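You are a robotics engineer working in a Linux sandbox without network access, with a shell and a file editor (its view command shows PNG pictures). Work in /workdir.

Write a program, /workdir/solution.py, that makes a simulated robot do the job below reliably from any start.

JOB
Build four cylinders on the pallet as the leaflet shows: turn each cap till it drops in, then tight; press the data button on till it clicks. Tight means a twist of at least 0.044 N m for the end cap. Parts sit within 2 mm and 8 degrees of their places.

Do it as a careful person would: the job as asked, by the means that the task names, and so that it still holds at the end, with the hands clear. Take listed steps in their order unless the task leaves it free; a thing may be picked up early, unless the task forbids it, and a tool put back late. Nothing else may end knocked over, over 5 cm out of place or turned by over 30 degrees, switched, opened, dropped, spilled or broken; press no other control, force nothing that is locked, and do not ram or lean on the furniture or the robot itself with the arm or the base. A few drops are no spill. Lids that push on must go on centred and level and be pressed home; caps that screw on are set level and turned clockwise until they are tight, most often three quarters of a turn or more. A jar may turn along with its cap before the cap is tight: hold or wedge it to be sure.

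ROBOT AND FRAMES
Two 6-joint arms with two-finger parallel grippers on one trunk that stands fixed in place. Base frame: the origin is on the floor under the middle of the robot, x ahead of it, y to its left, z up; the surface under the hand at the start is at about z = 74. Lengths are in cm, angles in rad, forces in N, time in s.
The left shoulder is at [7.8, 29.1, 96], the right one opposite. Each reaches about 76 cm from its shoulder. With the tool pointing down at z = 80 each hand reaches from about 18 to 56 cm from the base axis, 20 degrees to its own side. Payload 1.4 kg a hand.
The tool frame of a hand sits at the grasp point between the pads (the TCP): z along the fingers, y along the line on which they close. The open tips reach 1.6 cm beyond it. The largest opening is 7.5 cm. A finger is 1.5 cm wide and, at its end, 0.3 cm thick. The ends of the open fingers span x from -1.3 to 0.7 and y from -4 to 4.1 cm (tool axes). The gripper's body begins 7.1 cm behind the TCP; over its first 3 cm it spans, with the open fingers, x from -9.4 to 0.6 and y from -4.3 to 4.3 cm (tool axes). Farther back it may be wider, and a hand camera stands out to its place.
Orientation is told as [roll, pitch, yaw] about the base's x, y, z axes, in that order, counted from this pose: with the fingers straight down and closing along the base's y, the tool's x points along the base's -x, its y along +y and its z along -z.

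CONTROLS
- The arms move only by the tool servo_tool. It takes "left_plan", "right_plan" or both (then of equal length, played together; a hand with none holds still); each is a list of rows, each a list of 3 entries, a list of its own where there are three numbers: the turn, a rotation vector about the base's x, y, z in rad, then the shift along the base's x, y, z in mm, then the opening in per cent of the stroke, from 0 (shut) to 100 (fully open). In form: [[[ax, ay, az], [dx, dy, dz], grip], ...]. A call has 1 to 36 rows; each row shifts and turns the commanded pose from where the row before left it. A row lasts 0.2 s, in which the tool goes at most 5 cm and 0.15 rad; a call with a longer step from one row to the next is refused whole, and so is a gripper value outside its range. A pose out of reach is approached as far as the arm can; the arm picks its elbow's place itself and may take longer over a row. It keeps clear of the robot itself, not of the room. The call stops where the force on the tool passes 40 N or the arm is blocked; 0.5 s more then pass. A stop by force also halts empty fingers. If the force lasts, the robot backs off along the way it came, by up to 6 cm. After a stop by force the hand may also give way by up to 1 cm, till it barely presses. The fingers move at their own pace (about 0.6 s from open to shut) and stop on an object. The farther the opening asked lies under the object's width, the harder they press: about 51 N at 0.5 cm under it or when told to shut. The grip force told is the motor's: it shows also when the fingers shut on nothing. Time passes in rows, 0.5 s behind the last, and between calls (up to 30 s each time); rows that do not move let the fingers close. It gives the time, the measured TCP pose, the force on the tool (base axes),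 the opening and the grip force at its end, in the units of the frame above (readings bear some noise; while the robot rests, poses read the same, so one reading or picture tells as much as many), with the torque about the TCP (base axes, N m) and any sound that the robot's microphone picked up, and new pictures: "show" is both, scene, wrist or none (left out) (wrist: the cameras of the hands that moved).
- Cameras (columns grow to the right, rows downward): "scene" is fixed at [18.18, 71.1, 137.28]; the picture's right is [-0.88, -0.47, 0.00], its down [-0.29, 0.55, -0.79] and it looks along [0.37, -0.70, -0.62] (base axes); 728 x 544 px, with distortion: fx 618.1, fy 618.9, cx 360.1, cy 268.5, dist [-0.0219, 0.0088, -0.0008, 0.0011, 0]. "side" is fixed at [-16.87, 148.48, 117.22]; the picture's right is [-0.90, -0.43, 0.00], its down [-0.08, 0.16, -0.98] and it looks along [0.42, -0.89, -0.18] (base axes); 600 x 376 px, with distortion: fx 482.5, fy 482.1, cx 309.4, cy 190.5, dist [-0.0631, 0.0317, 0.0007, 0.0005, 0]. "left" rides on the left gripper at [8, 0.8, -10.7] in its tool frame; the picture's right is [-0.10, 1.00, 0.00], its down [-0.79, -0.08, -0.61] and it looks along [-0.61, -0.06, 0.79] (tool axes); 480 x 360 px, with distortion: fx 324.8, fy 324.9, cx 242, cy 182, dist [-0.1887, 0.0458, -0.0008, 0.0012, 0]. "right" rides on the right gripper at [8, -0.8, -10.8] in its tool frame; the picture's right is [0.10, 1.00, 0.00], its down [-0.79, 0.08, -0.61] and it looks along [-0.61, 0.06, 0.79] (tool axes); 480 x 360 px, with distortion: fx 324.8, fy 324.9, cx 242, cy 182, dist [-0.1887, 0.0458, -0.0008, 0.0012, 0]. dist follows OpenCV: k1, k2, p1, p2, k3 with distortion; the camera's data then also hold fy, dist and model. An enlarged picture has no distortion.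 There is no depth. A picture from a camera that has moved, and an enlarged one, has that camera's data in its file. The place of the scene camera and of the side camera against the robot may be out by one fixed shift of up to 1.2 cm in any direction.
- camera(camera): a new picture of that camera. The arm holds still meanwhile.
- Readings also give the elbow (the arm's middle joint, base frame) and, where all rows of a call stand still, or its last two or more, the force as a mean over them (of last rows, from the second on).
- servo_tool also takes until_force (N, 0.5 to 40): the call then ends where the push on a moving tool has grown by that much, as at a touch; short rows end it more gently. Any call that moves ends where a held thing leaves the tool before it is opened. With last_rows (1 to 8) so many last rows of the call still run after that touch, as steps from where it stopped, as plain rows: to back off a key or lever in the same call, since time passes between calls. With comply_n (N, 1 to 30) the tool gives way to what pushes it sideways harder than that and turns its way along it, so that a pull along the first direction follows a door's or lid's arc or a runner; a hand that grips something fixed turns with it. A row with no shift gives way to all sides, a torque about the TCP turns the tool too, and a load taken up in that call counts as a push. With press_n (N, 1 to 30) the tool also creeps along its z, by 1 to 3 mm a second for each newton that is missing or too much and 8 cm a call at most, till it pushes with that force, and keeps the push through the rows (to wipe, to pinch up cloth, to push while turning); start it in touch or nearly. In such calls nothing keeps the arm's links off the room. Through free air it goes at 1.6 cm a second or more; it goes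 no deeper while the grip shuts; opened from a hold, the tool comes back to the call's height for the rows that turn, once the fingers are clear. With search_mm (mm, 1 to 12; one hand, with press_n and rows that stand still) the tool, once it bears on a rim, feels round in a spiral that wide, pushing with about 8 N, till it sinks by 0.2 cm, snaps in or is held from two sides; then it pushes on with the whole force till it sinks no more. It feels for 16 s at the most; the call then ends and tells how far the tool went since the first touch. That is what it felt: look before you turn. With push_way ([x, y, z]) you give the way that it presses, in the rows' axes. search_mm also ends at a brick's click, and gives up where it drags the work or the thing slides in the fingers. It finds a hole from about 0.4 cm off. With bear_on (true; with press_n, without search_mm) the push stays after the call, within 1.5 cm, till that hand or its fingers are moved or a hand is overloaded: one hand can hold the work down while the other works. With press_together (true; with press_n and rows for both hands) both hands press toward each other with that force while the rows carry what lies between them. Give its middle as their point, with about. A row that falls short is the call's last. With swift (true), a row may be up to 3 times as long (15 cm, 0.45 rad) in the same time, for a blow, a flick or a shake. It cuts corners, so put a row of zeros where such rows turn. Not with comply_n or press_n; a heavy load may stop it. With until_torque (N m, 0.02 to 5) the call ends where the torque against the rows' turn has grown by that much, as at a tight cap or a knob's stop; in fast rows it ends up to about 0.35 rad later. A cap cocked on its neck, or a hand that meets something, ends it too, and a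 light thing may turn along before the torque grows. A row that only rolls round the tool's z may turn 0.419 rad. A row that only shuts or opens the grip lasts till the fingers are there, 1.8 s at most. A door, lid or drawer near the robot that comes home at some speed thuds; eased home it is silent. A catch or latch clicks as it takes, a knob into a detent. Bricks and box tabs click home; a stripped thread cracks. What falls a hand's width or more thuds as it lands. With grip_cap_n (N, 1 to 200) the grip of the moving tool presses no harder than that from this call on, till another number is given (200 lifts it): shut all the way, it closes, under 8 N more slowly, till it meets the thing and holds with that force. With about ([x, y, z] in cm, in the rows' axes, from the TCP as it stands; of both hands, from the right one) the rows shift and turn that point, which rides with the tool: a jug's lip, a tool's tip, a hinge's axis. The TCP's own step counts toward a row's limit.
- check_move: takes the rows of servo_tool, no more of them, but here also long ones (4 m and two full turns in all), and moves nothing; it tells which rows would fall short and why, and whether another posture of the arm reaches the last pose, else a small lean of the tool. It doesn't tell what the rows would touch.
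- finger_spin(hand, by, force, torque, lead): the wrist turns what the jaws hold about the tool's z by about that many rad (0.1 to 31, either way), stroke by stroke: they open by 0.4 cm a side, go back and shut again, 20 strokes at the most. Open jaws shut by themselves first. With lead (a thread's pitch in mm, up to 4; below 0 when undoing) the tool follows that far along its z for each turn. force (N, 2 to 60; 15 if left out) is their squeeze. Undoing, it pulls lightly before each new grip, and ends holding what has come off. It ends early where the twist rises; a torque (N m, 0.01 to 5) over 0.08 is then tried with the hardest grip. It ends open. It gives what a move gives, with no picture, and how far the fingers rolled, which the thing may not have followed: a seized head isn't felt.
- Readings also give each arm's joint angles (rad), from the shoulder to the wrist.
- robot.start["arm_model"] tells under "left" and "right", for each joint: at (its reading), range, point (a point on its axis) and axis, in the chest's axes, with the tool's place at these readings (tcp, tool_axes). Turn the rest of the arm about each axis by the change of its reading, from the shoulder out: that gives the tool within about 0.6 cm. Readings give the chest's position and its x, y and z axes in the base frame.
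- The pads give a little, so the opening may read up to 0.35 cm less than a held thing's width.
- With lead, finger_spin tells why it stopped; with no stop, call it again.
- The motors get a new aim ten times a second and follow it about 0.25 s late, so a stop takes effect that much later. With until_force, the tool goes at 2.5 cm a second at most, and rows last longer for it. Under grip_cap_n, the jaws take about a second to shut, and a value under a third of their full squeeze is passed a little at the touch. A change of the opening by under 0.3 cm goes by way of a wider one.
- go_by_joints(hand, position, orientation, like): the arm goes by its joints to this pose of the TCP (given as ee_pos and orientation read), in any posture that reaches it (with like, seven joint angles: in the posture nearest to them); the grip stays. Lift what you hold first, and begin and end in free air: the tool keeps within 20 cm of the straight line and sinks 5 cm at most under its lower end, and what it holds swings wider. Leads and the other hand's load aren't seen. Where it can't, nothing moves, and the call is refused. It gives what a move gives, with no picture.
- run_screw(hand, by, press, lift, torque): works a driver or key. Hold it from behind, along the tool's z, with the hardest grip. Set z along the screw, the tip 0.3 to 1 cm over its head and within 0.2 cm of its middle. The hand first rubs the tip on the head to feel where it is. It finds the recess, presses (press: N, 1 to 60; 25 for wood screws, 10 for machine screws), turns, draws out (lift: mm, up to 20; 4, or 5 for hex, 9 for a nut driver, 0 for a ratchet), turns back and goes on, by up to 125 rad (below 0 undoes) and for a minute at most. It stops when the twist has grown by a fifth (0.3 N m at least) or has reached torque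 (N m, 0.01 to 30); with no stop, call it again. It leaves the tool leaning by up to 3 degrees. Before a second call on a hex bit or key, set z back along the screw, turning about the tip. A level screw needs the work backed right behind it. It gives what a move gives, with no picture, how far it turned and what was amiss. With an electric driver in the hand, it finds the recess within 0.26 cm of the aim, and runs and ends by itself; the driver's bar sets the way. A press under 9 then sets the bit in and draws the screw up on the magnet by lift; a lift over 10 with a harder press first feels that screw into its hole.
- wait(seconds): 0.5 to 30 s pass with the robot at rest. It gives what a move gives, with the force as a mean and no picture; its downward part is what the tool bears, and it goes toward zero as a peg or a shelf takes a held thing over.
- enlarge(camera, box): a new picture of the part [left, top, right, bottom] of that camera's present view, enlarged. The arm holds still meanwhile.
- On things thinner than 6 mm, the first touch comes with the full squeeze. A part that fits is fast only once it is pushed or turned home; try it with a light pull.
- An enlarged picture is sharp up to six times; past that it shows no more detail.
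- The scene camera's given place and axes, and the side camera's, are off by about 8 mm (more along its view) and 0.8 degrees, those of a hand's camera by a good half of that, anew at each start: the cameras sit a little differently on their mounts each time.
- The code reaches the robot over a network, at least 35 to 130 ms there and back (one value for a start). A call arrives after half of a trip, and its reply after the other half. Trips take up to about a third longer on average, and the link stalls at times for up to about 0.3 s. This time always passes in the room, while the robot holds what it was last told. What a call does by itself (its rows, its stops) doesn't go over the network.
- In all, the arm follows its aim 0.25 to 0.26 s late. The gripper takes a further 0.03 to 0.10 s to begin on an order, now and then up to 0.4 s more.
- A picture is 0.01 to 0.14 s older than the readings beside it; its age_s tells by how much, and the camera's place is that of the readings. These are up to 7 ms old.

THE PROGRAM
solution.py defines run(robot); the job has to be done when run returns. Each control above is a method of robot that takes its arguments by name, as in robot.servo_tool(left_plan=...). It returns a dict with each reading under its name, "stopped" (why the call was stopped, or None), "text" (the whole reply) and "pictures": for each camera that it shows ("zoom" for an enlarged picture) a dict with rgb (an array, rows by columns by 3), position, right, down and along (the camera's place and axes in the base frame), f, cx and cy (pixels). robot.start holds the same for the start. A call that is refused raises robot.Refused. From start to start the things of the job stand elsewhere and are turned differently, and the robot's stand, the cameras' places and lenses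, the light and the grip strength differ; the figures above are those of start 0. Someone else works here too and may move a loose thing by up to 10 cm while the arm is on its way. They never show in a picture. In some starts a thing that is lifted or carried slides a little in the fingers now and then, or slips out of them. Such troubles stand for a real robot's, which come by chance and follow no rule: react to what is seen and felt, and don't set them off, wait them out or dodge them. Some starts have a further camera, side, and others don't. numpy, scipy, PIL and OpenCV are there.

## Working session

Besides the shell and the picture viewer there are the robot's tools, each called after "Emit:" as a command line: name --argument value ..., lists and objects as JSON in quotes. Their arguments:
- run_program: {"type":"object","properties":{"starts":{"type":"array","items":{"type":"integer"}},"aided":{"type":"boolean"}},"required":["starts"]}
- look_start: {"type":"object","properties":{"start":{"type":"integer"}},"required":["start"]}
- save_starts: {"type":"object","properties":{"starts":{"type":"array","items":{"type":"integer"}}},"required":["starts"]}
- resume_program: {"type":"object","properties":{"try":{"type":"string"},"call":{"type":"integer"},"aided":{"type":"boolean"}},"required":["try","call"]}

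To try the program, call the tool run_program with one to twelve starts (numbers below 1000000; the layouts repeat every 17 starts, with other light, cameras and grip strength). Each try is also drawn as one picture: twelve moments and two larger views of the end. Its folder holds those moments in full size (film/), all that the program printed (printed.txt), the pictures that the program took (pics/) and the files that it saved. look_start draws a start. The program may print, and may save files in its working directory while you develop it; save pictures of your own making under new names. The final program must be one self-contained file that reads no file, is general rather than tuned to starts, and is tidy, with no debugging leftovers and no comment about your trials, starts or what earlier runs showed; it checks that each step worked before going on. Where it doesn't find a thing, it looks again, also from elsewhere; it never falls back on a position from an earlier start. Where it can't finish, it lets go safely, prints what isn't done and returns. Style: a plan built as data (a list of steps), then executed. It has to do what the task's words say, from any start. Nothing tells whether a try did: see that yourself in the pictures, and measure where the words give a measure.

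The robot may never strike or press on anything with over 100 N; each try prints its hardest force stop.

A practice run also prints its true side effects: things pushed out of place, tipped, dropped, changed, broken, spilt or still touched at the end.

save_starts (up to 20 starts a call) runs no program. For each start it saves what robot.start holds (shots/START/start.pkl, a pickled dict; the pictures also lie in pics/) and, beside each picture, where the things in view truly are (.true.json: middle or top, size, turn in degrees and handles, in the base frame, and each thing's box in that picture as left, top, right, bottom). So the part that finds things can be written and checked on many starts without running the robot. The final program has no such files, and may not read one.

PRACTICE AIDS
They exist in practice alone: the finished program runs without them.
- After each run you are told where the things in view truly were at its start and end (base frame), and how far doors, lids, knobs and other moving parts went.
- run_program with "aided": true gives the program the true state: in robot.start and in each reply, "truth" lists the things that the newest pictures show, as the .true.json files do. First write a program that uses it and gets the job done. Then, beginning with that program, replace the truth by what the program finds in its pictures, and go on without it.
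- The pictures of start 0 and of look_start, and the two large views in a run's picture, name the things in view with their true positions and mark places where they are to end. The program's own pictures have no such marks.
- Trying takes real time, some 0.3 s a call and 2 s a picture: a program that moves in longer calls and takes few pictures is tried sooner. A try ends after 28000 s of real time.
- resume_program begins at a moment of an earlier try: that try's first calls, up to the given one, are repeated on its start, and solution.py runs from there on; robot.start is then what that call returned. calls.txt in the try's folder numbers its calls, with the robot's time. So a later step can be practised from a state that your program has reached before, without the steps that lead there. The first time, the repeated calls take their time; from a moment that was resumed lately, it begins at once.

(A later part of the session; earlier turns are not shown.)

```bash
cd /workdir && sed -n 745,835p runs/053_start134/log.txt | cut -c1-260
```

```text
[391 288s]     l 3 d [-0.01,0.01,-1.12] w [0.0,-0.0,-0.0] -> [35.12,7.6,81.67] F [-0.9,0.2,2.3] T [0.03,0.05,0.0] g 0.67 28.3  
[393 288s]   fit 392 pallet [41.91,3.77,78.16] moved [-0.03,0.0,0.01] yaw 91.74 tilt [-0.0,-0.0] q 0.87 261
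[393 288s]   fit 392 pallet [41.91,3.78,78.17] moved [-0.01,0.01,0.02] yaw 91.67 tilt [0.1,-0.2] q 0.81 352
[393 288s]   level l q [0.651,0.531,0.0,1.808,0.639,1.55,-0.049] offs [0.0,0.7,-2.1,-0.5,1.0,2.5] skew [0.02,-0.14,-0.0] sag -0.07 P
[393 288s]   fit 393 large piston [36.34,6.82,79.1] moved [0.04,-0.02,-0.02] tilt [-0.9,0.3] q 1.0 31
[393 288s] grip [0.31,-0.01,1.38] [-0.18,-0.01,-0.98] 0.67
[393 288s]   fit 393 wide-bore barrel [36.18,6.97,77.53] moved [-0.02,0.02,0.08] tilt [-0.1,0.0] q 0.8 103
[393 288s] peck large piston [0.16,-0.15,-0.74] [-0.85,0.26] barrel 34.7,7.2 z78.7 y136 t0
[394 290s]     l 4 d [0.0,0.0,0.0] w [0.0,0.0,0.0] -> [35.14,7.62,81.57] F [-0.9,0.4,0.4] T [0.0,-0.02,0.03] g 1.68 0.1  
[395 291s]     l 4 d [0.04,-0.03,2.96] w [0.0,-0.0,-0.0] -> [35.03,7.74,83.98] F [0.2,0.3,-2.3] T [-0.04,-0.09,0.02] g 1.68 0.0  
[397 291s]   fit 396 pallet [41.86,3.71,78.17] moved [-0.05,-0.06,0.02] yaw 91.69 tilt [0.0,0.1] q 0.94 312
[397 291s]   fit 396 pallet [41.85,3.73,78.21] moved [-0.01,0.02,0.03] yaw 91.57 tilt [0.3,-0.0] q 0.86 408
[397 291s]   level l q [0.651,0.494,0.0,1.761,0.735,1.55,-0.045] offs [0.0,0.7,-2.1,-0.5,1.0,2.5] skew [-0.15,-0.43,0.03] sag -0.17 P
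[397 291s]   fit 397 large piston [36.17,6.91,77.79] moved [-0.01,-0.01,0.07] tilt [-0.5,0.3] q 0.94 36
[397 291s]   fit 397 large piston [36.16,6.93,77.81] moved [-0.02,0.01,-0.61] tilt [-0.6,0.3] q 0.94 36
[397 291s]   fit 397 large piston [36.16,6.96,79.41] moved [-0.01,0.04,0.29] tilt [-1.6,2.5] q 0.44 66
[397 291s]   fit 397 large piston [36.15,6.95,79.74] moved [-0.03,0.03,-0.08] tilt [0.7,1.1] q 0.4 81
[397 291s] inspect large piston [-0.01,-0.01,0.07] [-0.5,0.31] 0.94 36 False barrel 34.7,7.2 z78.7 y136 t0
[397 291s] SNAP 8
[397 291s] STEP 8 small piston at pocket 3
[398 298s]     l 19 d [-15.98,20.37,-1.67] w [0.27,0.63,0.51] -> [19.29,28.13,82.8] F [1.9,-0.9,2.4] T [0.01,0.11,0.12] g 2.46 0.1  
[399 298s]   fit 399 small piston [19.41,29.77,73.52] moved [0.04,-0.0,-0.48] tilt [0.2,-0.1] q 0.71 70
[399 298s]   fit 399 small piston [19.41,29.77,73.37] moved [-0.0,0.01,-0.15] tilt [0.4,-0.2] q 0.75 67
[399 298s]   fit 399 small piston [19.41,29.77,73.58] moved [0.04,-0.0,-0.99] tilt [0.1,-0.1] q 0.71 70
[399 298s]   fit 399 small piston [19.41,29.77,72.73] moved [-0.04,-0.01,0.56] tilt [1.7,0.1] q 0.8 61
[399 298s]   level l q [0.131,0.414,0.0,2.241,1.016,1.552,-0.049] offs [0.0,0.7,-2.1,-0.5,1.0,2.7] skew [-0.26,-2.09,-0.13] sag 1.11 T
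[400 300s]     l 5 d [-0.05,1.53,-4.95] w [0.0,0.04,-0.01] -> [18.85,29.57,77.87] F [-1.5,-0.1,2.6] T [-0.07,0.1,-0.01] g 2.46 0.0  
[401 300s]   fit 401 small piston [19.53,29.65,74.47] moved [-0.14,-0.12,0.47] tilt [-0.4,0.1] q 0.83 66
[401 300s]   level l q [0.08,0.611,0.0,2.257,0.848,1.58,-0.105] offs [0.0,0.6,-2.1,-0.5,1.0,2.7] skew [-0.28,-1.68,-0.16] sag 0.62 T
[402 301s]     l 2 d [-0.16,0.05,-1.06] w [-0.0,-0.01,0.0] -> [19.01,29.58,76.77] F [-2.3,-0.6,1.8] T [0.01,0.04,0.07] g 2.46 0.0  
[402 301s] grasp err [0.42,-0.03,-0.05]
[403 304s]     l 8 d [-0.42,0.03,0.25] w [0.0,0.0,0.0] -> [18.38,29.67,77.12] F [-0.1,0.3,0.4] T [-0.01,-0.01,0.04] g 2.46 0.1  
[403 304s] grasp err [-0.21,0.06,0.3]
[404 304s]     l 1 d [-0.0,0.0,-0.19] w [0.0,0.0,-0.0] -> [18.37,29.69,76.89] F [-0.4,-0.5,-0.4] T [0.0,0.05,0.02] g 2.46 0.0  
[404 304s] grasp err [-0.22,0.08,0.06]
[405 307s]     l 6 d [0.0,0.0,0.0] w [0.0,0.0,0.0] -> [18.45,29.72,76.75] F [-0.8,0.0,0.5] T [0.03,-0.02,0.0] g 1.45 10.6 {'grip_cap_n': 15.0} 
[406 308s]     l 3 d [0.63,-0.09,2.35] w [0.0,0.0,-0.0] -> [18.92,29.64,78.88] F [0.2,0.0,-3.4] T [-0.03,-0.09,-0.02] g 1.45 10.8  
[406 308s] TROUBLE the small piston is not in the fingers
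[407 309s]     l 3 d [0.0,0.0,0.0] w [0.0,0.0,0.0] -> [19.06,29.61,79.05] F [-0.4,0.3,-0.0] T [-0.03,-0.03,0.0] g 2.46 0.1  
[408 311s]     l 8 d [0.05,-0.01,4.87] w [-0.0,-0.0,0.0] -> [18.98,29.57,83.67] F [0.6,0.7,-1.8] T [0.03,-0.06,-0.03] g 2.46 0.1  
[409 315s]     l 16 d [7.64,-9.65,14.96] w [-0.24,-0.76,-0.3] -> [26.55,19.98,98.96] F [-1.1,-0.8,-1.3] T [-0.02,0.03,-0.06] g 7.47 0.1  
[411 315s]   fit 411 pallet [42.58,3.74,79.38] moved [-0.86,0.87,1.23] yaw 92.4 tilt [-1.4,0.2] q 0.9 408
[411 315s]   fit 411 pallet [42.57,3.75,79.39] moved [-0.01,0.01,0.01] yaw 92.4 tilt [-1.4,0.2] q 0.9 408
[411 315s]   fit 411 pallet [42.57,3.75,79.39] moved [-0.0,0.0,0.0] yaw 92.41 tilt [-1.4,0.2] q 0.9 408
[411 315s]   level l q [0.445,-0.211,0.0,1.962,1.162,1.545,-0.058] offs [0.0,0.6,-2.0,-0.5,1.0,2.8] skew [0.21,-0.33,-0.05] sag -0.2 P
[413 315s]   fit 413 small piston [64.34,-21.79,73.55] moved [0.09,0.36,-0.45] tilt [-0.3,-0.1] q 0.24 76
[421 315s]   fit 421 small piston [44.53,37.72,73.99] moved [0.24,0.39,-0.01] tilt [0.1,-1.1] q 0.09 76
[422 315s]   fit 422 small piston [55.76,37.88,73.81] moved [-0.03,-0.11,-0.19] tilt [0.2,-1.2] q 0.16 76
[424 319s]     l 9 d [-5.28,19.43,0.55] w [0.01,0.07,0.75] -> [21.76,39.07,99.23] F [-0.9,-0.5,-1.2] T [0.05,0.0,0.03] g 7.47 0.0  
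[425 322s]     r 12 d [5.51,20.18,-0.18] w [0.01,-0.11,0.75] -> [27.52,-19.63,99.01] F [-1.5,-0.6,-0.9] T [0.04,-0.01,0.0] g 7.45 0.1  
[427 322s]   fit 427 pallet [40.59,4.97,78.45] moved [-0.24,0.12,0.3] yaw 92.68 tilt [-0.5,-0.6] q 0.96 334
[427 322s]   fit 427 pallet [40.59,4.97,78.45] moved [-0.0,-0.0,0.0] yaw 92.69 tilt [-0.5,-0.6] q 0.96 334
[427 322s]   fit 427 pallet [40.59,4.97,78.45] moved [0.0,0.0,-0.0] yaw 92.69 tilt [-0.5,-0.6] q 0.96 334
[427 322s]   level r q [0.443,-0.227,0.0,1.976,1.103,1.576,0.054] offs [0.0,-0.4,-1.1,1.0,-0.8,-3.7] skew [0.12,0.33,-0.04] sag 0.18 P
[430 322s]   fit 430 small piston [46.35,-17.71,74.36] moved [-0.23,0.12,0.36] tilt [-0.4,1.0] q 0.43 76
[430 322s]   fit 430 small piston [46.14,-17.76,74.59] moved [-0.2,-0.06,0.23] tilt [-0.6,1.9] q 0.42 76
[430 322s]   fit 430 small piston [45.52,-17.92,75.29] moved [-0.06,-0.02,0.03] tilt [0.4,1.1] q 0.37 76
[430 322s]   fit 430 small piston [46.9,-17.54,73.64] moved [-0.22,-0.03,0.18] tilt [0.2,2.8] q 0.47 76
[437 322s]   fit 437 small piston [25.17,-8.09,74.07] moved [-0.02,-0.08,0.07] tilt [-1.1,1.8] q 0.46 68
[437 322s]   fit 437 small piston [25.07,-8.6,74.45] moved [-0.1,-0.51,0.38] tilt [-2.0,3.2] q 0.47 66
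[437 322s]   fit 437 small piston [24.91,-8.81,74.84] moved [0.05,0.31,-0.66] tilt [-0.8,3.4] q 0.54 65
[437 322s]   fit 437 small piston [25.07,-8.47,74.18] moved [-0.05,-0.19,0.4] tilt [-0.7,4.3] q 0.46 65
[439 326s]     r 12 d [-5.28,-20.28,0.19] w [-0.01,0.1,-0.76] -> [22.35,-39.82,99.23] F [0.7,0.2,-0.1] T [-0.04,0.0,0.0] g 7.45 0.0  
[441 326s]   fit 441 pallet [54.04,-10.47,78.35] moved [-0.29,-0.32,0.2] yaw 77.63 tilt [-1.5,0.8] q 0.13 410
[441 326s]   fit 441 pallet [54.06,-10.46,78.33] moved [0.02,0.01,-0.01] yaw 77.5 tilt [-1.6,1.1] q 0.13 410
[441 326s]   fit 441 pallet [54.04,-10.49,78.35] moved [-0.02,-0.03,0.02] yaw 77.55 tilt [-1.5,1.1] q 0.13 410
[442 326s]   fit 442 pallet [42.15,-9.95,78.06] moved [-0.19,-0.25,-0.09] yaw 30.8 tilt [-3.7,0.9] q 0.17 408
[442 326s]   fit 442 pallet [42.16,-9.91,77.99] moved [0.02,0.03,-0.06] yaw 30.85 tilt [-4.2,0.7] q 0.17 408
[442 326s]   fit 442 pallet [42.18,-9.88,77.96] moved [0.01,0.03,-0.04] yaw 30.98 tilt [-4.2,0.8] q 0.17 408
[443 326s]   fit 443 pallet [51.63,-15.02,74.34] moved [0.3,0.56,-0.36] yaw 156.47 tilt [0.6,4.3] q 0.19 408
[443 326s]   fit 443 pallet [51.66,-14.86,74.22] moved [0.03,0.16,-0.12] yaw 156.99 tilt [0.5,4.1] q 0.2 408
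[443 326s]   fit 443 pallet [51.66,-14.86,74.21] moved [-0.0,0.0,-0.0] yaw 157.0 tilt [0.5,4.1] q 0.2 408
[444 326s]   fit 444 pallet [45.13,-12.87,74.79] moved [-0.35,-0.14,0.3] yaw 156.6 tilt [0.7,4.6] q 0.22 412
[444 326s]   fit 444 pallet [45.08,-12.96,74.84] moved [-0.05,-0.08,0.05] yaw 156.69 tilt [0.3,4.9] q 0.24 411
[444 326s]   fit 444 pallet [45.26,-12.68,74.49] moved [0.18,0.27,-0.35] yaw 156.81 tilt [-0.4,4.9] q 0.23 412
[445 326s]   fit 445 pallet [45.16,-12.54,74.83] moved [-0.07,0.03,0.27] yaw 156.97 tilt [4.8,2.0] q 0.2 409
[445 326s]   fit 445 pallet [45.01,-12.78,75.11] moved [-0.15,-0.25,0.28] yaw 157.1 tilt [4.9,1.9] q 0.21 408
[445 326s]   fit 445 pallet [45.03,-12.77,75.05] moved [0.02,0.02,-0.05] yaw 156.98 tilt [4.7,2.3] q 0.2 409
[446 326s]   fit 446 pallet [44.69,-9.43,73.96] moved [0.36,0.44,-0.57] yaw 133.41 tilt [4.9,2.0] q 0.15 406
[446 326s]   fit 446 pallet [44.89,-9.25,73.87] moved [0.2,0.18,-0.09] yaw 134.3 tilt [6.4,2.6] q 0.18 406
[446 326s]   fit 446 pallet [44.89,-9.25,73.89] moved [0.0,0.0,0.01] yaw 134.29 tilt [6.5,2.7] q 0.18 406
[451 326s]   fit 451 small piston [19.56,28.3,74.27] moved [-0.04,-0.2,0.27] tilt [0.3,1.2] q 0.83 76
[452 336s]     l 15 d [-0.89,-19.51,-17.02] w [0.06,0.38,-0.91] -> [20.68,19.73,82.69] F [-1.4,0.6,0.0] T [-0.09,0.01,-0.01] g 2.39 0.0  
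[453 336s]   fit 453 small piston [22.48,20.87,73.67] moved [0.23,-0.14,-0.33] tilt [0.2,0.4] q 0.85 80
[453 336s]   level l q [0.609,0.258,0.0,2.265,0.855,1.557,-0.051] offs [0.0,0.6,-2.0,-0.5,1.0,2.8] skew [-0.19,-0.27,-0.04] sag 0.12 T
[454 337s]     l 4 d [0.82,1.64,-4.1] w [-0.01,0.01,0.0] -> [21.36,21.26,78.32] F [-1.2,-0.1,2.3] T [0.01,0.11,-0.02] g 2.39 0.2  
[455 337s]   fit 455 small piston [22.62,20.88,73.99] moved [0.1,-0.05,-0.01] tilt [-0.6,0.5] q 0.87 78
[455 337s]   level l q [0.534,0.389,0.0,2.323,0.668,1.557,-0.119] offs [0.0,0.6,-2.0,-0.5,1.0,2.8] skew [-0.25,0.54,-0.06] sag 0.12 T
[456 338s]     l 2 d [0.02,0.23,-1.32] w [-0.01,-0.02,-0.01] -> [21.53,21.46,77.07] F [0.1,0.0,1.2] T [0.0,0.08,0.06] g 2.39 0.0  
[456 338s] grasp err [0.16,-0.05,0.05]
[457 341s]     l 6 d [0.0,0.0,0.0] w [0.0,0.0,0.0] -> [21.58,21.6,77.02] F [0.4,-0.5,0.6] T [-0.01,0.0,0.0] g 0.64 39.4 {'grip_cap_n': 15.0} 
```

```bash
cd /workdir && sed -n 1,420p src/e_job.py
```

```text
# ----------------------------------------------------------------------------------------- job

# Poses of the left hand as Hand.polar gives them; those of the right hand are their mirror images.
PARK = (19.0, 0.55, 100.0, -0.25, 0.19)
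LOOKOUTS = ((24.0, -0.45, 100.0, 0.0, 0.3), (24.0, -0.7, 101.0, 0.0, -0.05),
            (20.0, 0.0, 101.0, 0.0, 0.0), (38.0, -0.3, 99.0, 0.0, 0.3), (38.0, -0.8, 97.0, 0.0, 0.15))
TIGHT = 0.044                              # N m
THREAD = 0.8                               # how far a cap turns from dropping in to its stop
SUNK = 0.2                                 # a cap that stands no higher over its seat has dropped in
ATTEMPTS = 8


class Job:
    """What is known of the table, and the moves that the steps of the plan are made of."""

    def __init__(self, robot):
        self.hands = [Hand(robot, side) for side in ("left", "right")]
        self.scene = Eye(robot, "scene")
        self.pallet = None                             # its pose
        self.tapes = np.zeros(len(MIDDLES))            # the tape scores of all views of it
        self.filled = [[] for _ in range(PIN + 1)]     # the kinds that sit at each place
        self.loose = []
        self.stands = []                               # wherever a part has stood on the table
        self.mirages = []                              # sightings that a closer look did not bear out
        self.attempt = 0                               # how often the present step has failed
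        self.tried = []                                # (hand, point, yaw) of the present step's attempts
        self.taken_from = None                         # where the part that is held stood
        self.unseen = None                             # a place on which its last part did not show
        self.busy = None                               # the hand that is not parked

    # ---- finding things

    @property
    def middle(self):
        """The y midway between the two yellow tapes; the pallet's, if they have not shown."""
        return MIDDLES[self.tapes.argmax()] if self.tapes.max() > 0.08 else self.pallet.p[1]

    def missing(self):
        """The kinds of which more are needed than are known."""
        known = [part.kind for part in self.loose] + sum(self.filled, [hand.kind for hand in self.hands])
        return [kind for kind in KINDS if known.count(kind) < kind.count]

    def viewpoints(self):
        """Yields cameras, each after it has got a new view of the table."""
        for lookout in LOOKOUTS:
            for hand in sorted(self.hands, key=lambda hand: hand is not self.busy):
                self.take_over(hand)
                hand.travel(hand.mirrored(*lookout), None if hand.kind else STROKE)
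                yield hand
            if lookout is LOOKOUTS[0]:
                self.take_over(None)
                yield self.scene

    def survey(self, enough):
        """Looks for the pallet and the missing parts from one viewpoint after another."""
        found = False
        for rank, eye in enumerate(self.viewpoints()):
            pallet = self.find_pallet(eye)
            if pallet and not found:
                self.pallet, found = pallet, True
            if found:
                self.scan(eye, pallet, 0.82 if rank < 5 else 0.7)
                if enough():
                    return
        if not found:
            raise Trouble("the pallet was not found")

    def find_pallet(self, eye):
        """The pallet's pose as this camera sees it, or None."""
        area, facing = ((around(self.pallet.p, 16.0), self.pallet.R[:, 0]) if self.pallet
                        else (WORK_AREA, heading(0.0)))
        shot = eye.look()
        match = eye.find_pallet(shot, self.filled, area, facing)
        if not match.good():
            return None
        pallet, shot.camera = eye.level(match.pose, PLATE), eye.camera
        self.tapes += tape_scores(shot, pallet)
        return pallet

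    def scan(self, eye, pallet, least):
        """Goes over the camera's view piece by piece and notes the missing parts that match so well."""
        shift = self.pallet.p - (pallet or self.pallet).p      # all sightings are lined up by the pallet
        tried, screen = [], pallet_screen(self.pallet.shifted(-shift), self.filled)
        area = [(max(WORK_AREA[0][0], self.pallet.p[0] - 32.0), self.pallet.p[0] + 27.0),
                (self.pallet.p[1] - 48.0, self.pallet.p[1] + 48.0)]
        for middle in itertools.product((0.5, 0.2, 0.8), repeat=2):
            if not self.missing():
                break
            shot = eye.enlarge(eye.size * middle, 0.4 * eye.size[0])
            for kind in self.missing():
                for place in candidates(shot, kind, area):
                    if any(other is kind and norm(place - seen) < 1.5 for other, seen in tried):
                        continue
                    tried.append((kind, place))
                    match = not self.is_known(kind, place + shift) and eye.examine(shot, kind, place, 1.0, screen)
                    if match and match.good(least):
                        place = eye.grounded(match.pose, pallet is not None) + shift
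                        if not self.is_known(kind, place):
                            self.note(kind, place)

    def is_known(self, kind, place):
        """Whether a sighting is on the pallet, at a known part, or has twice proved false."""
        on_pallet = (np.abs((self.pallet.inv() @ place)[:2]) < PLATE_HALF).all()
        known = any(norm((part.place - place)[:2]) < (2 * kind.radius + 1.6 if part.kind is kind else 2.0)
                    for part in self.loose)
        return on_pallet or known or sum(other is kind and norm((seen - place)[:2]) < 3.2
                                         for other, seen in self.mirages) > 1

    def note(self, kind, place, sure=False):
        self.loose.append(Loose(kind, place, sure))
        self.stands.append(place)
        return self.loose[-1]

    def spot(self, place, height):
        """The point at this height over the plate in the middle of a pocket, or on the pin."""
        return self.pallet @ np.r_[(POCKETS + ((0.0, 0.0),))[place], height]

    def track_pallet(self, hand, *balls):
        """Fits the pallet anew in the view of a hand that is over it; returns a picture of the balls."""
        spread = [0.5, 0.5, 0.3, 0.01, 0.01, 0.02]
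        for radius in (3.0, 6.0):
            shots = [hand.look()] + ([hand.look(*balls)] if balls else [])
            match = fit_pallet(shots[:1], self.filled, self.pallet, spread, 0.35, hand.solids())
            if not match.good(0.7):
                match = max(match, pallet_near(shots[0], self.filled, self.pallet, radius, hand.solids()),
                            key=lambda m: m.quality)
            if match.good(0.6):
                break
            hand.rest(3)
        else:
            raise Trouble("the pallet is not where it was")
        if balls:
            match = fit_pallet(shots, self.filled, match.pose, spread, 0.15, hand.solids())
        self.pallet = hand.level(match.pose, PLATE)
        shots[-1].camera = hand.camera
        return shots[-1]

    def surround(self, place, kind):
        """What hides the lower edges of a part that sinks into its place."""
        rim = 1.45 if self.filled[place][:1] not in ([], [kind]) else -0.12
        return [drum(Pose(self.spot(place, 0.0)), 3.0, -3.0, 1.7 if kind is CAP else rim)]

    def fit_barrel(self, hand, place, shot, shift=0.0):
        """The match of the barrel of a place, taken to be so far off its seat."""
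        guess = Pose(self.spot(place, -POCKET_DEPTH) + shift)
        return fit_part(shot, self.filled[place][0], guess, [0.1, 0.1, 0.1, 0.005, 0.005, 1.0], 0.15,
                        hand.solids() + [drum(self.pallet, 20.0, -3.0, 0.0)])

    def sight(self, hand, place):
        """Looks at a place and at the held part; returns the place's middle at the plate's height."""
        kind = hand.kind
        shot = self.track_pallet(hand, (self.spot(place, 0.8), 2.8), kind.ball(hand.part.p, 0.5))
        hand.check_hold(shot, self.surround(place, kind))
        if self.filled[place]:
            match = self.fit_barrel(hand, place, shot)
            if match.good(0.6):
                return match.pose.p + UP * POCKET_DEPTH
        return self.spot(place, 0.0)

    # ---- carrying

    def take_over(self, hand):
        """Makes this hand the one that works; the other is parked."""
        if self.busy not in (None, hand):
            self.busy.travel(self.busy.mirrored(*PARK))
        self.busy = hand

    def come_over(self, hand, kind, place, height, yaw, lean, opening=None):
        """Takes the hand to where it holds a part of this kind at a height over the place."""
        self.take_over(hand)
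        for _ in range(3):
            above = self.spot(place, height)
            if not hand.reaches(grasp_pose(kind, self.spot(place, kind.seat), yaw, lean), 0.2):
                break
            hand.travel(grasp_pose(kind, above, yaw, lean), opening)
            self.track_pallet(hand)
            if norm(self.spot(place, height) - above) < 1.5:
                return
        raise Trouble("the pallet has moved away")

    def room(self):
        return Room(self.middle, self.pallet, self.filled, self.loose, self.tried)

    def choose(self, kind, place):
        """The part for this place and its carries, leaving the other places parts that suit them."""
        if not any(part.kind is kind for part in self.loose):
            self.survey(lambda: any(part.kind is kind for part in self.loose))
        parts = [part for part in self.loose if part.kind is kind]
        if not parts:
            raise Trouble(f"no {kind.name} was found")
        room = self.room()
        places = [place] + [step.place for step in PLAN if step.kind is kind and step.place != place
                            and kind not in self.filled[step.place]]
        ends = [self.spot(other, kind.seat) for other in places[:len(parts)]]
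        costs = [[min([way.cost for way in room.carries(self.hands, kind, part.place, end)] + [4.0])
                  for part in parts] for end in ends]
        part = parts[linear_sum_assignment(costs)[1][0]]
        inward = unit(np.array([38.0, self.middle, TABLE]) - part.place)
        outward = unit((part.place - self.pallet.p) * [1, 1, 0])
        for doubt in (0.0, inward, outward, 2 * inward, 2 * outward):      # in a tight spot, a closer look decides
            start = part.place + doubt
            routes = [[way] for way in room.carries(self.hands, kind, start, ends[0])[:1]]
            if not routes or routes[0][0].cost > 2.0:
                for spot in room.free_spots(self.stands, (start + ends[0]) / 2, 4, kind.radius + 2.0):
                    routes += [[first, second] for first in room.carries(self.hands, kind, start, spot)[:1]
                               for second in room.carries(self.hands, kind, spot, ends[0])[:1]]
            if routes:
                part.place = start
                return part, min(routes, key=lambda route: route[-1].cost + 0.3 * route[0].cost + 0.8 * len(route))
        self.loose.remove(part)
        raise Trouble(f"no way was found to carry the {kind.name}")

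    def fetch(self, kind, place):
        """Brings a part of this kind to well above the place; returns the hand that holds it."""
        for _ in range(ATTEMPTS):
            part, route = self.choose(kind, place)
            for way in route:
                if not self.pick(way, part):
                    break
                if way is route[-1]:
                    self.tried.append((way.hand, way.to, way.put))
                    self.come_over(way.hand, kind, place, max(kind.mouth + 2.0, 3.6), way.put, way.lean)
                    return way.hand
                part = self.set_down(way.hand, way.to, way.put, way.lean)
        raise Trouble(f"the {kind.name} could not be taken")

    @staticmethod
    def serves(way, part, place):
        """Whether a carry that was planned for the part will do at the place where it is now seen."""
        hand, goal = way.hand, grasp_pose(part.kind, place, way.take, way.lean)
        return (norm(place - part.place) < 3.0 and hand.reaches(goal, 0.3)
                and (part.sure or hand.headroom(hand.aim(goal), part.kind.width + GAPE) > 0.6))

    def pick(self, way, part):
        """Takes the part; False if it stands elsewhere now, so that its carry has to be planned anew."""
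        hand, kind = way.hand, part.kind
        self.take_over(hand)
        self.tried.append((hand, part.place, way.take))
        hand.travel(backed_off(grasp_pose(kind, part.place, way.take, way.lean), HOVER), kind.width + GAPE)
        self.loose.remove(part)
        screen = pallet_screen(self.pallet, self.filled)
        for _ in range(2):
            seen = hand.find_part(kind, part.place, screen, [other.place for other in self.loose if other.kind is kind])
            if seen and not self.serves(way, part, seen.p):
                say("replan", kind.name, part.place, seen.p, way.take, way.lean)
                self.note(kind, seen.p, sure=True)
                return False
            self.taken_from = seen.p if seen else None
            if seen and hand.grasp(kind, seen, way.take, way.lean, screen):
                return True
        self.mirages.append((kind, part.place))
        raise Trouble(f"the {kind.name} is not where it was seen")

    def set_down(self, hand, spot, yaw, lean):
        """Stands the held part on the table and notes it there."""
        kind = hand.kind
        hand.travel(backed_off(grasp_pose(kind, spot, yaw, lean), HOVER))
        hand.check_hold()
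        for height, pace in ((1.5, 1.0), (-0.3, 0.3)):
            hand.move(hand.placing(spot + UP * height), pace=pace)
        place = np.r_[hand.part.p[:2], TABLE]
        hand.release()
        hand.move(backed_off(hand.pose, HOVER), pace=1.5)
        seen = hand.find_part(kind, place, pallet_screen(self.pallet, self.filled))
        if seen is None:
            raise Trouble(f"the {kind.name} was lost in setting it down")
        return self.note(kind, seen.p)

    def put_aside(self, hand):
        """Stands the held part on an open spot that the hand can reach as it holds it."""
        room, lean = self.room(), yaw_and_lean(hand.placing(hand.part.p).R)[1]
        spots = room.free_spots(self.stands, hand.pose.p, 10, hand.kind.radius + 1.2) + [self.taken_from]
        ways = [(room.strain(hand, hand.kind, spot, swing, lean) + 0.05 * rank, swing, tuple(spot))
                for rank, spot in enumerate(spots) for swing in SWINGS]
        strain, swing, spot = min(ways, default=(np.inf, 0.0, None))
        if strain == np.inf:
            raise Trouble(f"no room was found to put the {hand.kind.name} down")
        self.set_down(hand, np.array(spot), bearing(spot - hand.base) + swing, lean)

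    # ---- fitting

    def offset(self, hand, place):
        """How far the held part is from just meeting the rim of its place, by a new look."""
        middle = self.sight(hand, place)
        return hand.part.p - middle - UP * hand.kind.mouth

    def hover(self, hand, place, off, aim, slack, sunk=0.0):
        """Brings the held part from one offset to just over the other; returns where it has got to."""
        clear, swing = 0.4, 1.2
        for slack in slack + 0.015 * np.arange(9):
            miss = off - aim - UP * clear
            goal = hand.placing(hand.part.p - miss * (0.7 if norm(miss[:2]) < 0.15 else 1.0))
            if yaw_and_lean(goal.R)[1] > STEEPEST + 0.15 or not hand.reaches(goal.shifted(UP * swing), 0.0):
                raise Trouble(f"the {hand.kind.name} lies too askew in the fingers")
            hand.dip(goal, swing + sunk, swing)
            off, sunk = self.offset(hand, place), 0.0
            say("hover", hand.kind.name, off, np.degrees(hand.part.axis[:2]), aim)
            if norm((off - aim)[:2]) < slack and off[2] < 1.4 and hand.part.tilt < 0.04:
                return off
        if norm((off - aim)[:2]) > 0.3 or off[2] > 1.4 or hand.part.tilt > 0.07:
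            raise Trouble(f"the {hand.kind.name} could not be held over its place")
        return off

    def try_in(self, hand, place):
        """Centres the held part just over its place and lowers it, till it goes in."""
        kind = hand.kind
        depth = kind.mouth - kind.let_go
        off, drift, sunk = self.offset(hand, place), np.zeros(3), 0.0
        for misses in range(12):
            aim = -drift / (misses + 0.6) + 0.06 * (misses > 3) * heading(2.4 * misses)
            off = self.hover(hand, place, off, aim, 0.07, sunk)
            if kind in PISTONS:                # the fingertips have to stay out of the bore
                depth = np.clip(kind.mouth + hand.lowest - hand.part.p[2] - BARREL_TOP - 0.3, 0.5, depth)
            sunk = max(off[2] + depth, 0.0)
            hand.move(hand.pose.shifted(-UP * sunk), pace=0.4)
            landed = self.offset(hand, place)
            say("peck", kind.name, landed, np.degrees(hand.part.axis[:2]), tr(hand.part.p))
            if landed[2] < -max(0.4 * depth, 0.24):
                return
            ray = hand.part.p - hand.camera.p  # resting on the rim, it shows exactly where it came down
            drift += np.clip(landed - landed[2] * ray / ray[2] - off, -0.12, 0.12) * [1, 1, 0]
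        hand.move(hand.pose.shifted(UP * (sunk + 0.9)), pace=0.8)
        raise Trouble(f"the {kind.name} would not go in")

    def let_go(self, hand, place):
        """Opens the fingers from the part that has gone in, and draws them away."""
        self.filled[place].append(hand.kind)
        width = hand.kind.width
        hand.release()
        if hand.width < hand.opening - 0.3:    # caught in the bore, the fingers would lift the barrel
            hand.open(width + 0.1)
        hand.move(hand.pose.shifted(UP * 3.0), pace=0.8)

    def attend(self, place):
        """Has a hand over a place that is filled; returns it, with the yaw and the lean that suit it."""
        kind = self.filled[place][-1]
        home = self.spot(place, kind.seat)
        ways = self.room().carries(self.hands, kind, home, home)
        if not ways:
            raise Trouble(f"the {kind.name} is out of reach")
        way = min(ways, key=lambda way: way.cost - (way.hand is self.busy))
        self.tried += [(way.hand, home, way.put)] * (kind is not CAP)
        self.come_over(way.hand, kind, place, kind.seat + kind.bite + 3.0, way.put, way.lean, kind.span)
        return way.hand, way.put, way.lean

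    def lies(self, kind, place):
        """Yields poses that a part may have on its place: first the likely ones, then the others."""
        likely = [Pose(self.spot(place, height)) for height in np.arange(kind.seat, kind.mouth + 0.35, 0.7)]
        if kind is CAP:                        # a little off the middle, it lies with one side high
            likely += [Pose(self.spot(place, kind.mouth - 0.05) + 0.15 * side, rot(0.095 * np.cross(side, UP)))
                       for side in circle(1.0, 0.0, 6)]
        yield likely
        if kind is CAP:
            yield [Pose(self.spot(place, kind.mouth) + aside) for aside in (*circle(0.6, 0.0, 8), *circle(1.1, 0.0))]

    def inspect(self, hand, place):
        """The pose of the last part of a place, and how high it stands over its seat."""
        kind, matches = self.filled[place][-1], []
        shot = self.track_pallet(hand, (self.spot(place, 1.1), 2.9))
        solids, seat = hand.solids() + self.surround(place, kind), self.spot(place, kind.seat)
        for guesses in self.lies(kind, place):
            matches += [fit_part(shot, kind, guess, [0.1, 0.1, 0.4, 0.04, 0.04, 1.0], 0.5, solids) for guess in guesses]
            match = max(matches, key=lambda m: m.weight)
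            if match.good(0.68):
                break
        say("inspect", kind.name, match.pose.p - seat, np.degrees(match.pose.axis[:2]), match.quality, match.samples, has_its_look(shot, kind, match.pose), tr(seat))
        if not match.good(0.5) or (kind is CAP and not has_its_look(shot, kind, match.pose)):
            if kind is not CAP or self.fit_barrel(hand, place, shot).good(0.6):        # a cap would hide the bore
                self.unseen = place
            raise Trouble(f"the {kind.name} is not seen on its place")
        return match.pose, match.pose.p[2] - seat[2] + kind.radius * max(0.0, match.pose.tilt - 0.03)

    def bear_on(self, hand, place, yaw, lean, load):
        """Presses both fingertips on the last part of a place; returns their pose, its top, the load."""
        kind, axes = self.filled[place][-1], tool_axes(yaw, lean)
        tips = axes @ [np.interp(lean, [-0.05, 0.05], [TIP_FAR, TIP_NEAR]), 0.0, TIP_Z + 0.05]
        top = self.inspect(hand, place)[0] @ (UP * kind.height)
        hand.dip(Pose(top + UP * 0.8 - tips, axes), 1.2, 1.2)
        top = self.inspect(hand, place)[0] @ (UP * kind.height)
        touch = Pose(top - tips, axes)
        load = min(load, hand.strongest(touch))
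        hand.press((touch.shifted(UP * 0.5), 0.0), (touch, 0.0), (touch, load))
        say("pressed", load, hand.pose.p - touch.p, hand.reply[hand.name + "_force"], extra(hand))
        return touch, top, load

    def push(self, place, load):
        """Presses on the last part of a place; returns how high it then stands over its seat."""
        hand, yaw, lean = self.attend(place)
        self.bear_on(hand, place, yaw, lean, load)
        hand.rise(2.5)
        return self.inspect(hand, place)[1]

    def twist(self, hand, place, lean, load):
        """Presses both fingertips on the cap and turns them clockwise.

        Returns how far they went round on the cap, and whether it held them up in the end.
        """
        swing = min(0.6, self.sweep(hand, place, lean)[0] + 0.1)
        touch, top, load = self.bear_on(hand, place, self.facing(hand, place) + swing, lean, load)
        turned, stopped = 0.0, None
        for angle in np.linspace(0.0, 2 * swing, int(2 * swing / 0.33) + 2)[1:]:
            goal = touch.turned(rot(-UP * angle), top)
            stopped = hand.press((goal, load), pace=0.9, until_torque=np.clip(0.0058 * load, 1.2 * TIGHT, 1.6 * TIGHT))
            say("turned", np.degrees(self.facing(hand, place) + swing - yaw_and_lean(hand.pose.R)[0]), hand.pose.p - goal.p, hand.reply[hand.name + "_force"], hand.reply[hand.name + "_wrist_torque"], tr(top), stopped)
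            off = hand.pose.p - goal.p
            if "torque" in (stopped or "") or off[2] < -0.9:               # held up, or off the cap's edge
                break
            turned = angle
            if norm(off[:2]) > (0.9 if stopped else 0.5):                  # the tips must stay on the cap
                break
        hand.rise(2.5)
        return turned, "torque" in (stopped or "")

    def facing(self, hand, place):
        return bearing(self.spot(place, 0.0) - hand.base)

    def sweep(self, hand, place, lean):
        """The swings, in clockwise order, at which the hand can work on the cap of a place."""
```

```bash
cd /workdir && sed -n 420,700p src/e_job.py
```

```text
        """The swings, in clockwise order, at which the hand can work on the cap of a place."""
        return self.room().sweep(hand, self.spot(place, CAP.seat), min(lean, STEEPEST - 0.01))[1]

    def pinch(self, hand, place, side, lean):
        """Closes the fingers lightly on a barrel and its cap: being equally wide, they line up."""
        barrel = self.filled[place][0]
        swing, lean = self.room().stance(hand, barrel, self.spot(place, 0.0), side * PI / 4, min(lean, STEEPEST))
        yaw = self.facing(hand, place) + swing
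        hand.opening = barrel.width + 2.2
        hand.move(grasp_pose(barrel, self.spot(place, 2.6), yaw, lean), pace=1.8)
        self.track_pallet(hand)
        if not hand.settle(grasp_pose(barrel, self.spot(place, barrel.seat + 0.3), yaw, lean), 0.2):
            raise Trouble("the fingers did not get round the barrel")
        hand.opening = 0.0
        hand.rest(4, grip_cap_n=8.0)
        say("pinched", hand.width, tr(self.spot(place, 0.0)))
        hand.open(barrel.width + 2.2)
        hand.move(hand.pose.shifted(UP * 3.2), pace=1.2)
        say("unpinched", tr(self.spot(place, 0.0)))

    def lay_cap(self, hand, place):
        """Lays the held cap on the middle of its barrel and opens the fingers."""
        off = self.hover(hand, place, self.offset(hand, place), np.zeros(3), 0.1)
        hand.move(hand.pose.shifted(-UP * off[2]), pace=0.4)
        self.filled[place].append(CAP)
        hand.release()
        say("laid", tr(self.spot(place, 0.0)))

    def lift_cap(self, hand, place, cap, yaw, lean, wary):
        """Takes the cap that lies on a barrel by its rim, and lifts it off; False if that fails."""
        axes = tool_axes(yaw, lean)
        rim = cap @ (UP * CAP.height) - UP * CAP.radius * abs(cap.axis @ axes[:, 1])
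        rim[2] = max(rim[2] - 0.22, self.spot(place, BARREL_TOP + 0.3)[2])
        goal = Pose(rim - axes @ [0.3 * np.clip(lean / 0.35, -1, 1), 0.0, TIP_Z + 0.25 * np.tan(abs(lean))], axes)
        hand.opening = CAP.width + GAPE
        if norm(rotvec(axes @ hand.pose.R.T)) > 0.15:
            hand.move(hand.pose.shifted(UP * max(0.0, goal.p[2] + 1.6 - hand.pose.p[2])),
                      goal.shifted(UP * 1.6), pace=1.8)
            self.track_pallet(hand)
        floor = goal.p[2] - rim[2] + self.spot(place, BARREL_TOP + 0.25)[2]    # lower, they grip the barrel too
        for _ in range(3):
            if hand.settle(goal):
                hand.opening = CAP.width - 0.6
                hand.rest(4, grip_cap_n=CAP.squeeze)
                say("regrip", hand.width, hand.pose.p - goal.p, hand.pose.p[2] - floor + 0.25, tr(self.spot(place, 0.0)))
                missed = hand.width < CAP.width - 0.3
                if not missed and hand.pose.p[2] > floor:
                    return self.raise_cap(hand, place, cap, wary)
                goal = goal.shifted(UP * (-0.06 if missed else 0.08))
                hand.open(CAP.width + GAPE)
        return False

    def raise_cap(self, hand, place, cap, wary):
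        """Lifts the gripped cap a little; if wary and the barrel comes along, sets both back (False)."""
        start = hand.pose
        hand.kind, hand.grip = CAP, start.inv() @ cap
        hand.move(start.shifted(UP * 1.1), pace=0.5)
        say("lifted", hand.width, tr(self.spot(place, 0.0)))
        if wary:
            shot = hand.look((self.spot(place, 1.1), 2.9))
            stays, hangs = (self.fit_barrel(hand, place, shot, shift) for shift in (0.0, hand.pose.p - start.p))
            say("along", stays.quality, stays.samples, hangs.quality, hangs.samples, hand.pose.p - start.p, hangs.pose.p - stays.pose.p)
            if hangs.good(max(0.6, stays.quality + 0.24)):
                hand.move(start, pace=0.4)
                hand.release()
                return False
        self.filled[place].pop()
        return True

    # ---- the steps

    def prepare(self, step):
        for hand in self.hands:
            hand.travel(hand.mirrored(*PARK))
        for hand in self.hands:
            hand.calibrate([hand.mirrored(*pose) for pose in (PARK,) + LOOKOUTS[:3]])
            hand.travel(hand.mirrored(*PARK))
        self.pallet = self.find_pallet(self.scene)
        self.survey(lambda: not self.missing())

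    def set_in(self, step):
        kind, place = step.kind, step.place
        if kind in self.filled[place]:
            hand = self.attend(place)[0]
        else:
            hand = self.fetch(kind, place)
            self.try_in(hand, place)
            self.let_go(hand, place)
        play = 0.15 + 0.25 * (kind.mouth - kind.seat)
        if self.inspect(hand, place)[1] > play and self.push(place, 5.0) > play:
            raise Trouble(f"the {kind.name} does not sit home")

    def press_home(self, step):
        for load in (10.0, 18.0, 26.0):
            if self.push(step.place, load) < 0.1 and any(hand.clicked for hand in self.hands):
                return
        raise Trouble("the data button did not click")

    def turn_in(self, step):
        """Tries the cap on its barrel, a twelfth of a turn farther each time, till it drops in."""
        place = step.place
        if CAP in self.filled[place]:
            hand, _, lean = self.attend(place)
        else:
            hand = self.fetch(CAP, place)
            lean = yaw_and_lean(hand.pose.R)[1]
            self.lay_cap(hand, place)
        sweep, lifted = self.sweep(hand, place, lean), True
        for _ in range(12):
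            cap, height = self.inspect(hand, place)
            swing = wrap(yaw_and_lean(hand.pose.R)[0] - self.facing(hand, place))
            if height > SUNK and cap.tilt > 0.045 and norm((cap.p - self.spot(place, 0.0))[:2]) < 0.6:
                hand.move(hand.pose.shifted(UP * 2.0), pace=1.2)
                for side in (1, -1) if swing > 0 else (-1, 1):
                    self.pinch(hand, place, side, lean)
                cap, height = self.inspect(hand, place)
                swing = wrap(yaw_and_lean(hand.pose.R)[0] - self.facing(hand, place))
            if height <= SUNK:
                hand.move(hand.pose.shifted(UP * 2.0), pace=1.2)
                return
            # The cap is the same every four notches, so three notches back are as one onward.
            start, end = min(zip(sweep, np.roll(sweep, -1) if len(sweep) == 4 else sweep[1:]),
                             key=lambda turn: 0.02 * abs(turn[0] - swing) + (cap.tilt > 0.045)
                             * abs(cap.axis @ heading(self.facing(hand, place) + turn[0] + PI / 2)))
            lifted = self.lift_cap(hand, place, cap, self.facing(hand, place) + start, lean, wary=lifted)
            if lifted:
                raised = hand.pose.shifted(UP * 0.6)
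                hand.move(raised, raised.turned(rot(UP * (end - start)), hand.part.p), pace=1.5)
                self.lay_cap(hand, place)
        raise Trouble("the end cap would not drop in")

    def tighten(self, step):
        """Turns the cap till it has twice in a row held the fingers up with more twist than is asked.

        A stretched arm feels that badly; there the fingertips go on till they must have slipped.
        """
        if self.attempt:                       # after trouble, the cap may no longer be in
            self.turn_in(step)
        hand, _, lean = self.attend(step.place)
        turned, holds = 0.0, 0
        for load in (14.0,) * 8 + (17.0,) * 4:
            angle, held = self.twist(hand, step.place, lean, load)
            turned, holds = turned + angle, (holds + 1) * held
            if holds == 2 or turned > 5 * THREAD:
                break
        else:
            raise Trouble("the end cap did not get tight")
        if self.inspect(hand, step.place)[1] > SUNK:
            raise Trouble("the end cap has come out of its barrel")

    # ---- going through the plan

    def get_clear(self, hand):
        """Opens the fingers from anything but a part that they rightly hold, and lifts the hand."""
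        if not hand.holds():
            hand.kind, hand.opening = None, max(hand.opening, hand.width + 1.0)
        hand.rest(3)
        hand.rise(np.clip(CRUISE - hand.pose.p[2], 0.0, 5.0))

    def empty(self, hand):
        if hand.kind:
            self.take_over(hand)
            self.put_aside(hand)

    def recover(self):
        """After trouble: gets the working hand clear and empty, and looks the table over again."""
        if self.busy:
            self.get_clear(self.busy)
        place, self.unseen = self.unseen, None
        kind = None if place is None else self.filled[place].pop()
        try:
            self.survey(lambda: not self.missing())
        finally:
            if kind in self.missing():         # as it has not turned up on the table, it is there after all
                self.filled[place].append(kind)
        for hand in self.hands:
            self.empty(hand)

    def carry_out(self, step):
        """Does a step, recovering from trouble a few times; returns the last trouble, or None."""
        trouble, self.tried = None, []
        for self.attempt in range(ATTEMPTS):
            try:
                if trouble:
                    self.recover()
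                return step.action(self, step)
            except Trouble as raised:
                trouble = raised
                print(f"{step}: {trouble}")
                say("TROUBLE", trouble)
        return trouble

    def finish(self):
        """Puts down whatever is still held and parks the hands."""
        for hand in sorted(self.hands, key=lambda hand: hand is not self.busy):
            for tidy in (self.get_clear, self.empty, lambda hand: hand.travel(hand.mirrored(*PARK))):
                try:
                    tidy(hand)
                except Trouble as trouble:
                    print(f"in clearing up: {trouble}")


@dataclass(frozen=True)
class Step:
    action: object
    kind: Kind = None
    place: int = None

    def __str__(self):
        if self.kind is None:
            return "find the pallet and the parts"
        return f"{self.kind.name} on the pin" if self.place == PIN else f"{self.kind.name} at pocket {self.place + 1}"


BARRELS = (WIDE_BARREL, WIDE_BARREL, NARROW_BARREL, NARROW_BARREL)
PISTONS = (LARGE_PISTON, LARGE_PISTON, SMALL_PISTON, SMALL_PISTON)
FAR_FIRST = (0, 2, 3, 1)
PLAN = ([Step(Job.prepare), Step(Job.set_in, BUTTON, PIN), Step(Job.press_home, BUTTON, PIN)]
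        + [Step(Job.set_in, BARRELS[pocket], pocket) for pocket in FAR_FIRST]
        + [Step(Job.set_in, PISTONS[pocket], pocket) for pocket in FAR_FIRST]
        + [Step(Job.set_in, SPRING, pocket) for pocket in FAR_FIRST]
        + [Step(action, CAP, pocket) for pocket in FAR_FIRST for action in (Job.turn_in, Job.tighten)])


def run(robot):
    job, steps = Job(robot), list(PLAN)
    while steps and job.carry_out(steps[0]) is None:
        steps.pop(0)
    job.finish()
    if steps:
        print("Not done: " + "; ".join(str(step) for step in steps))
```

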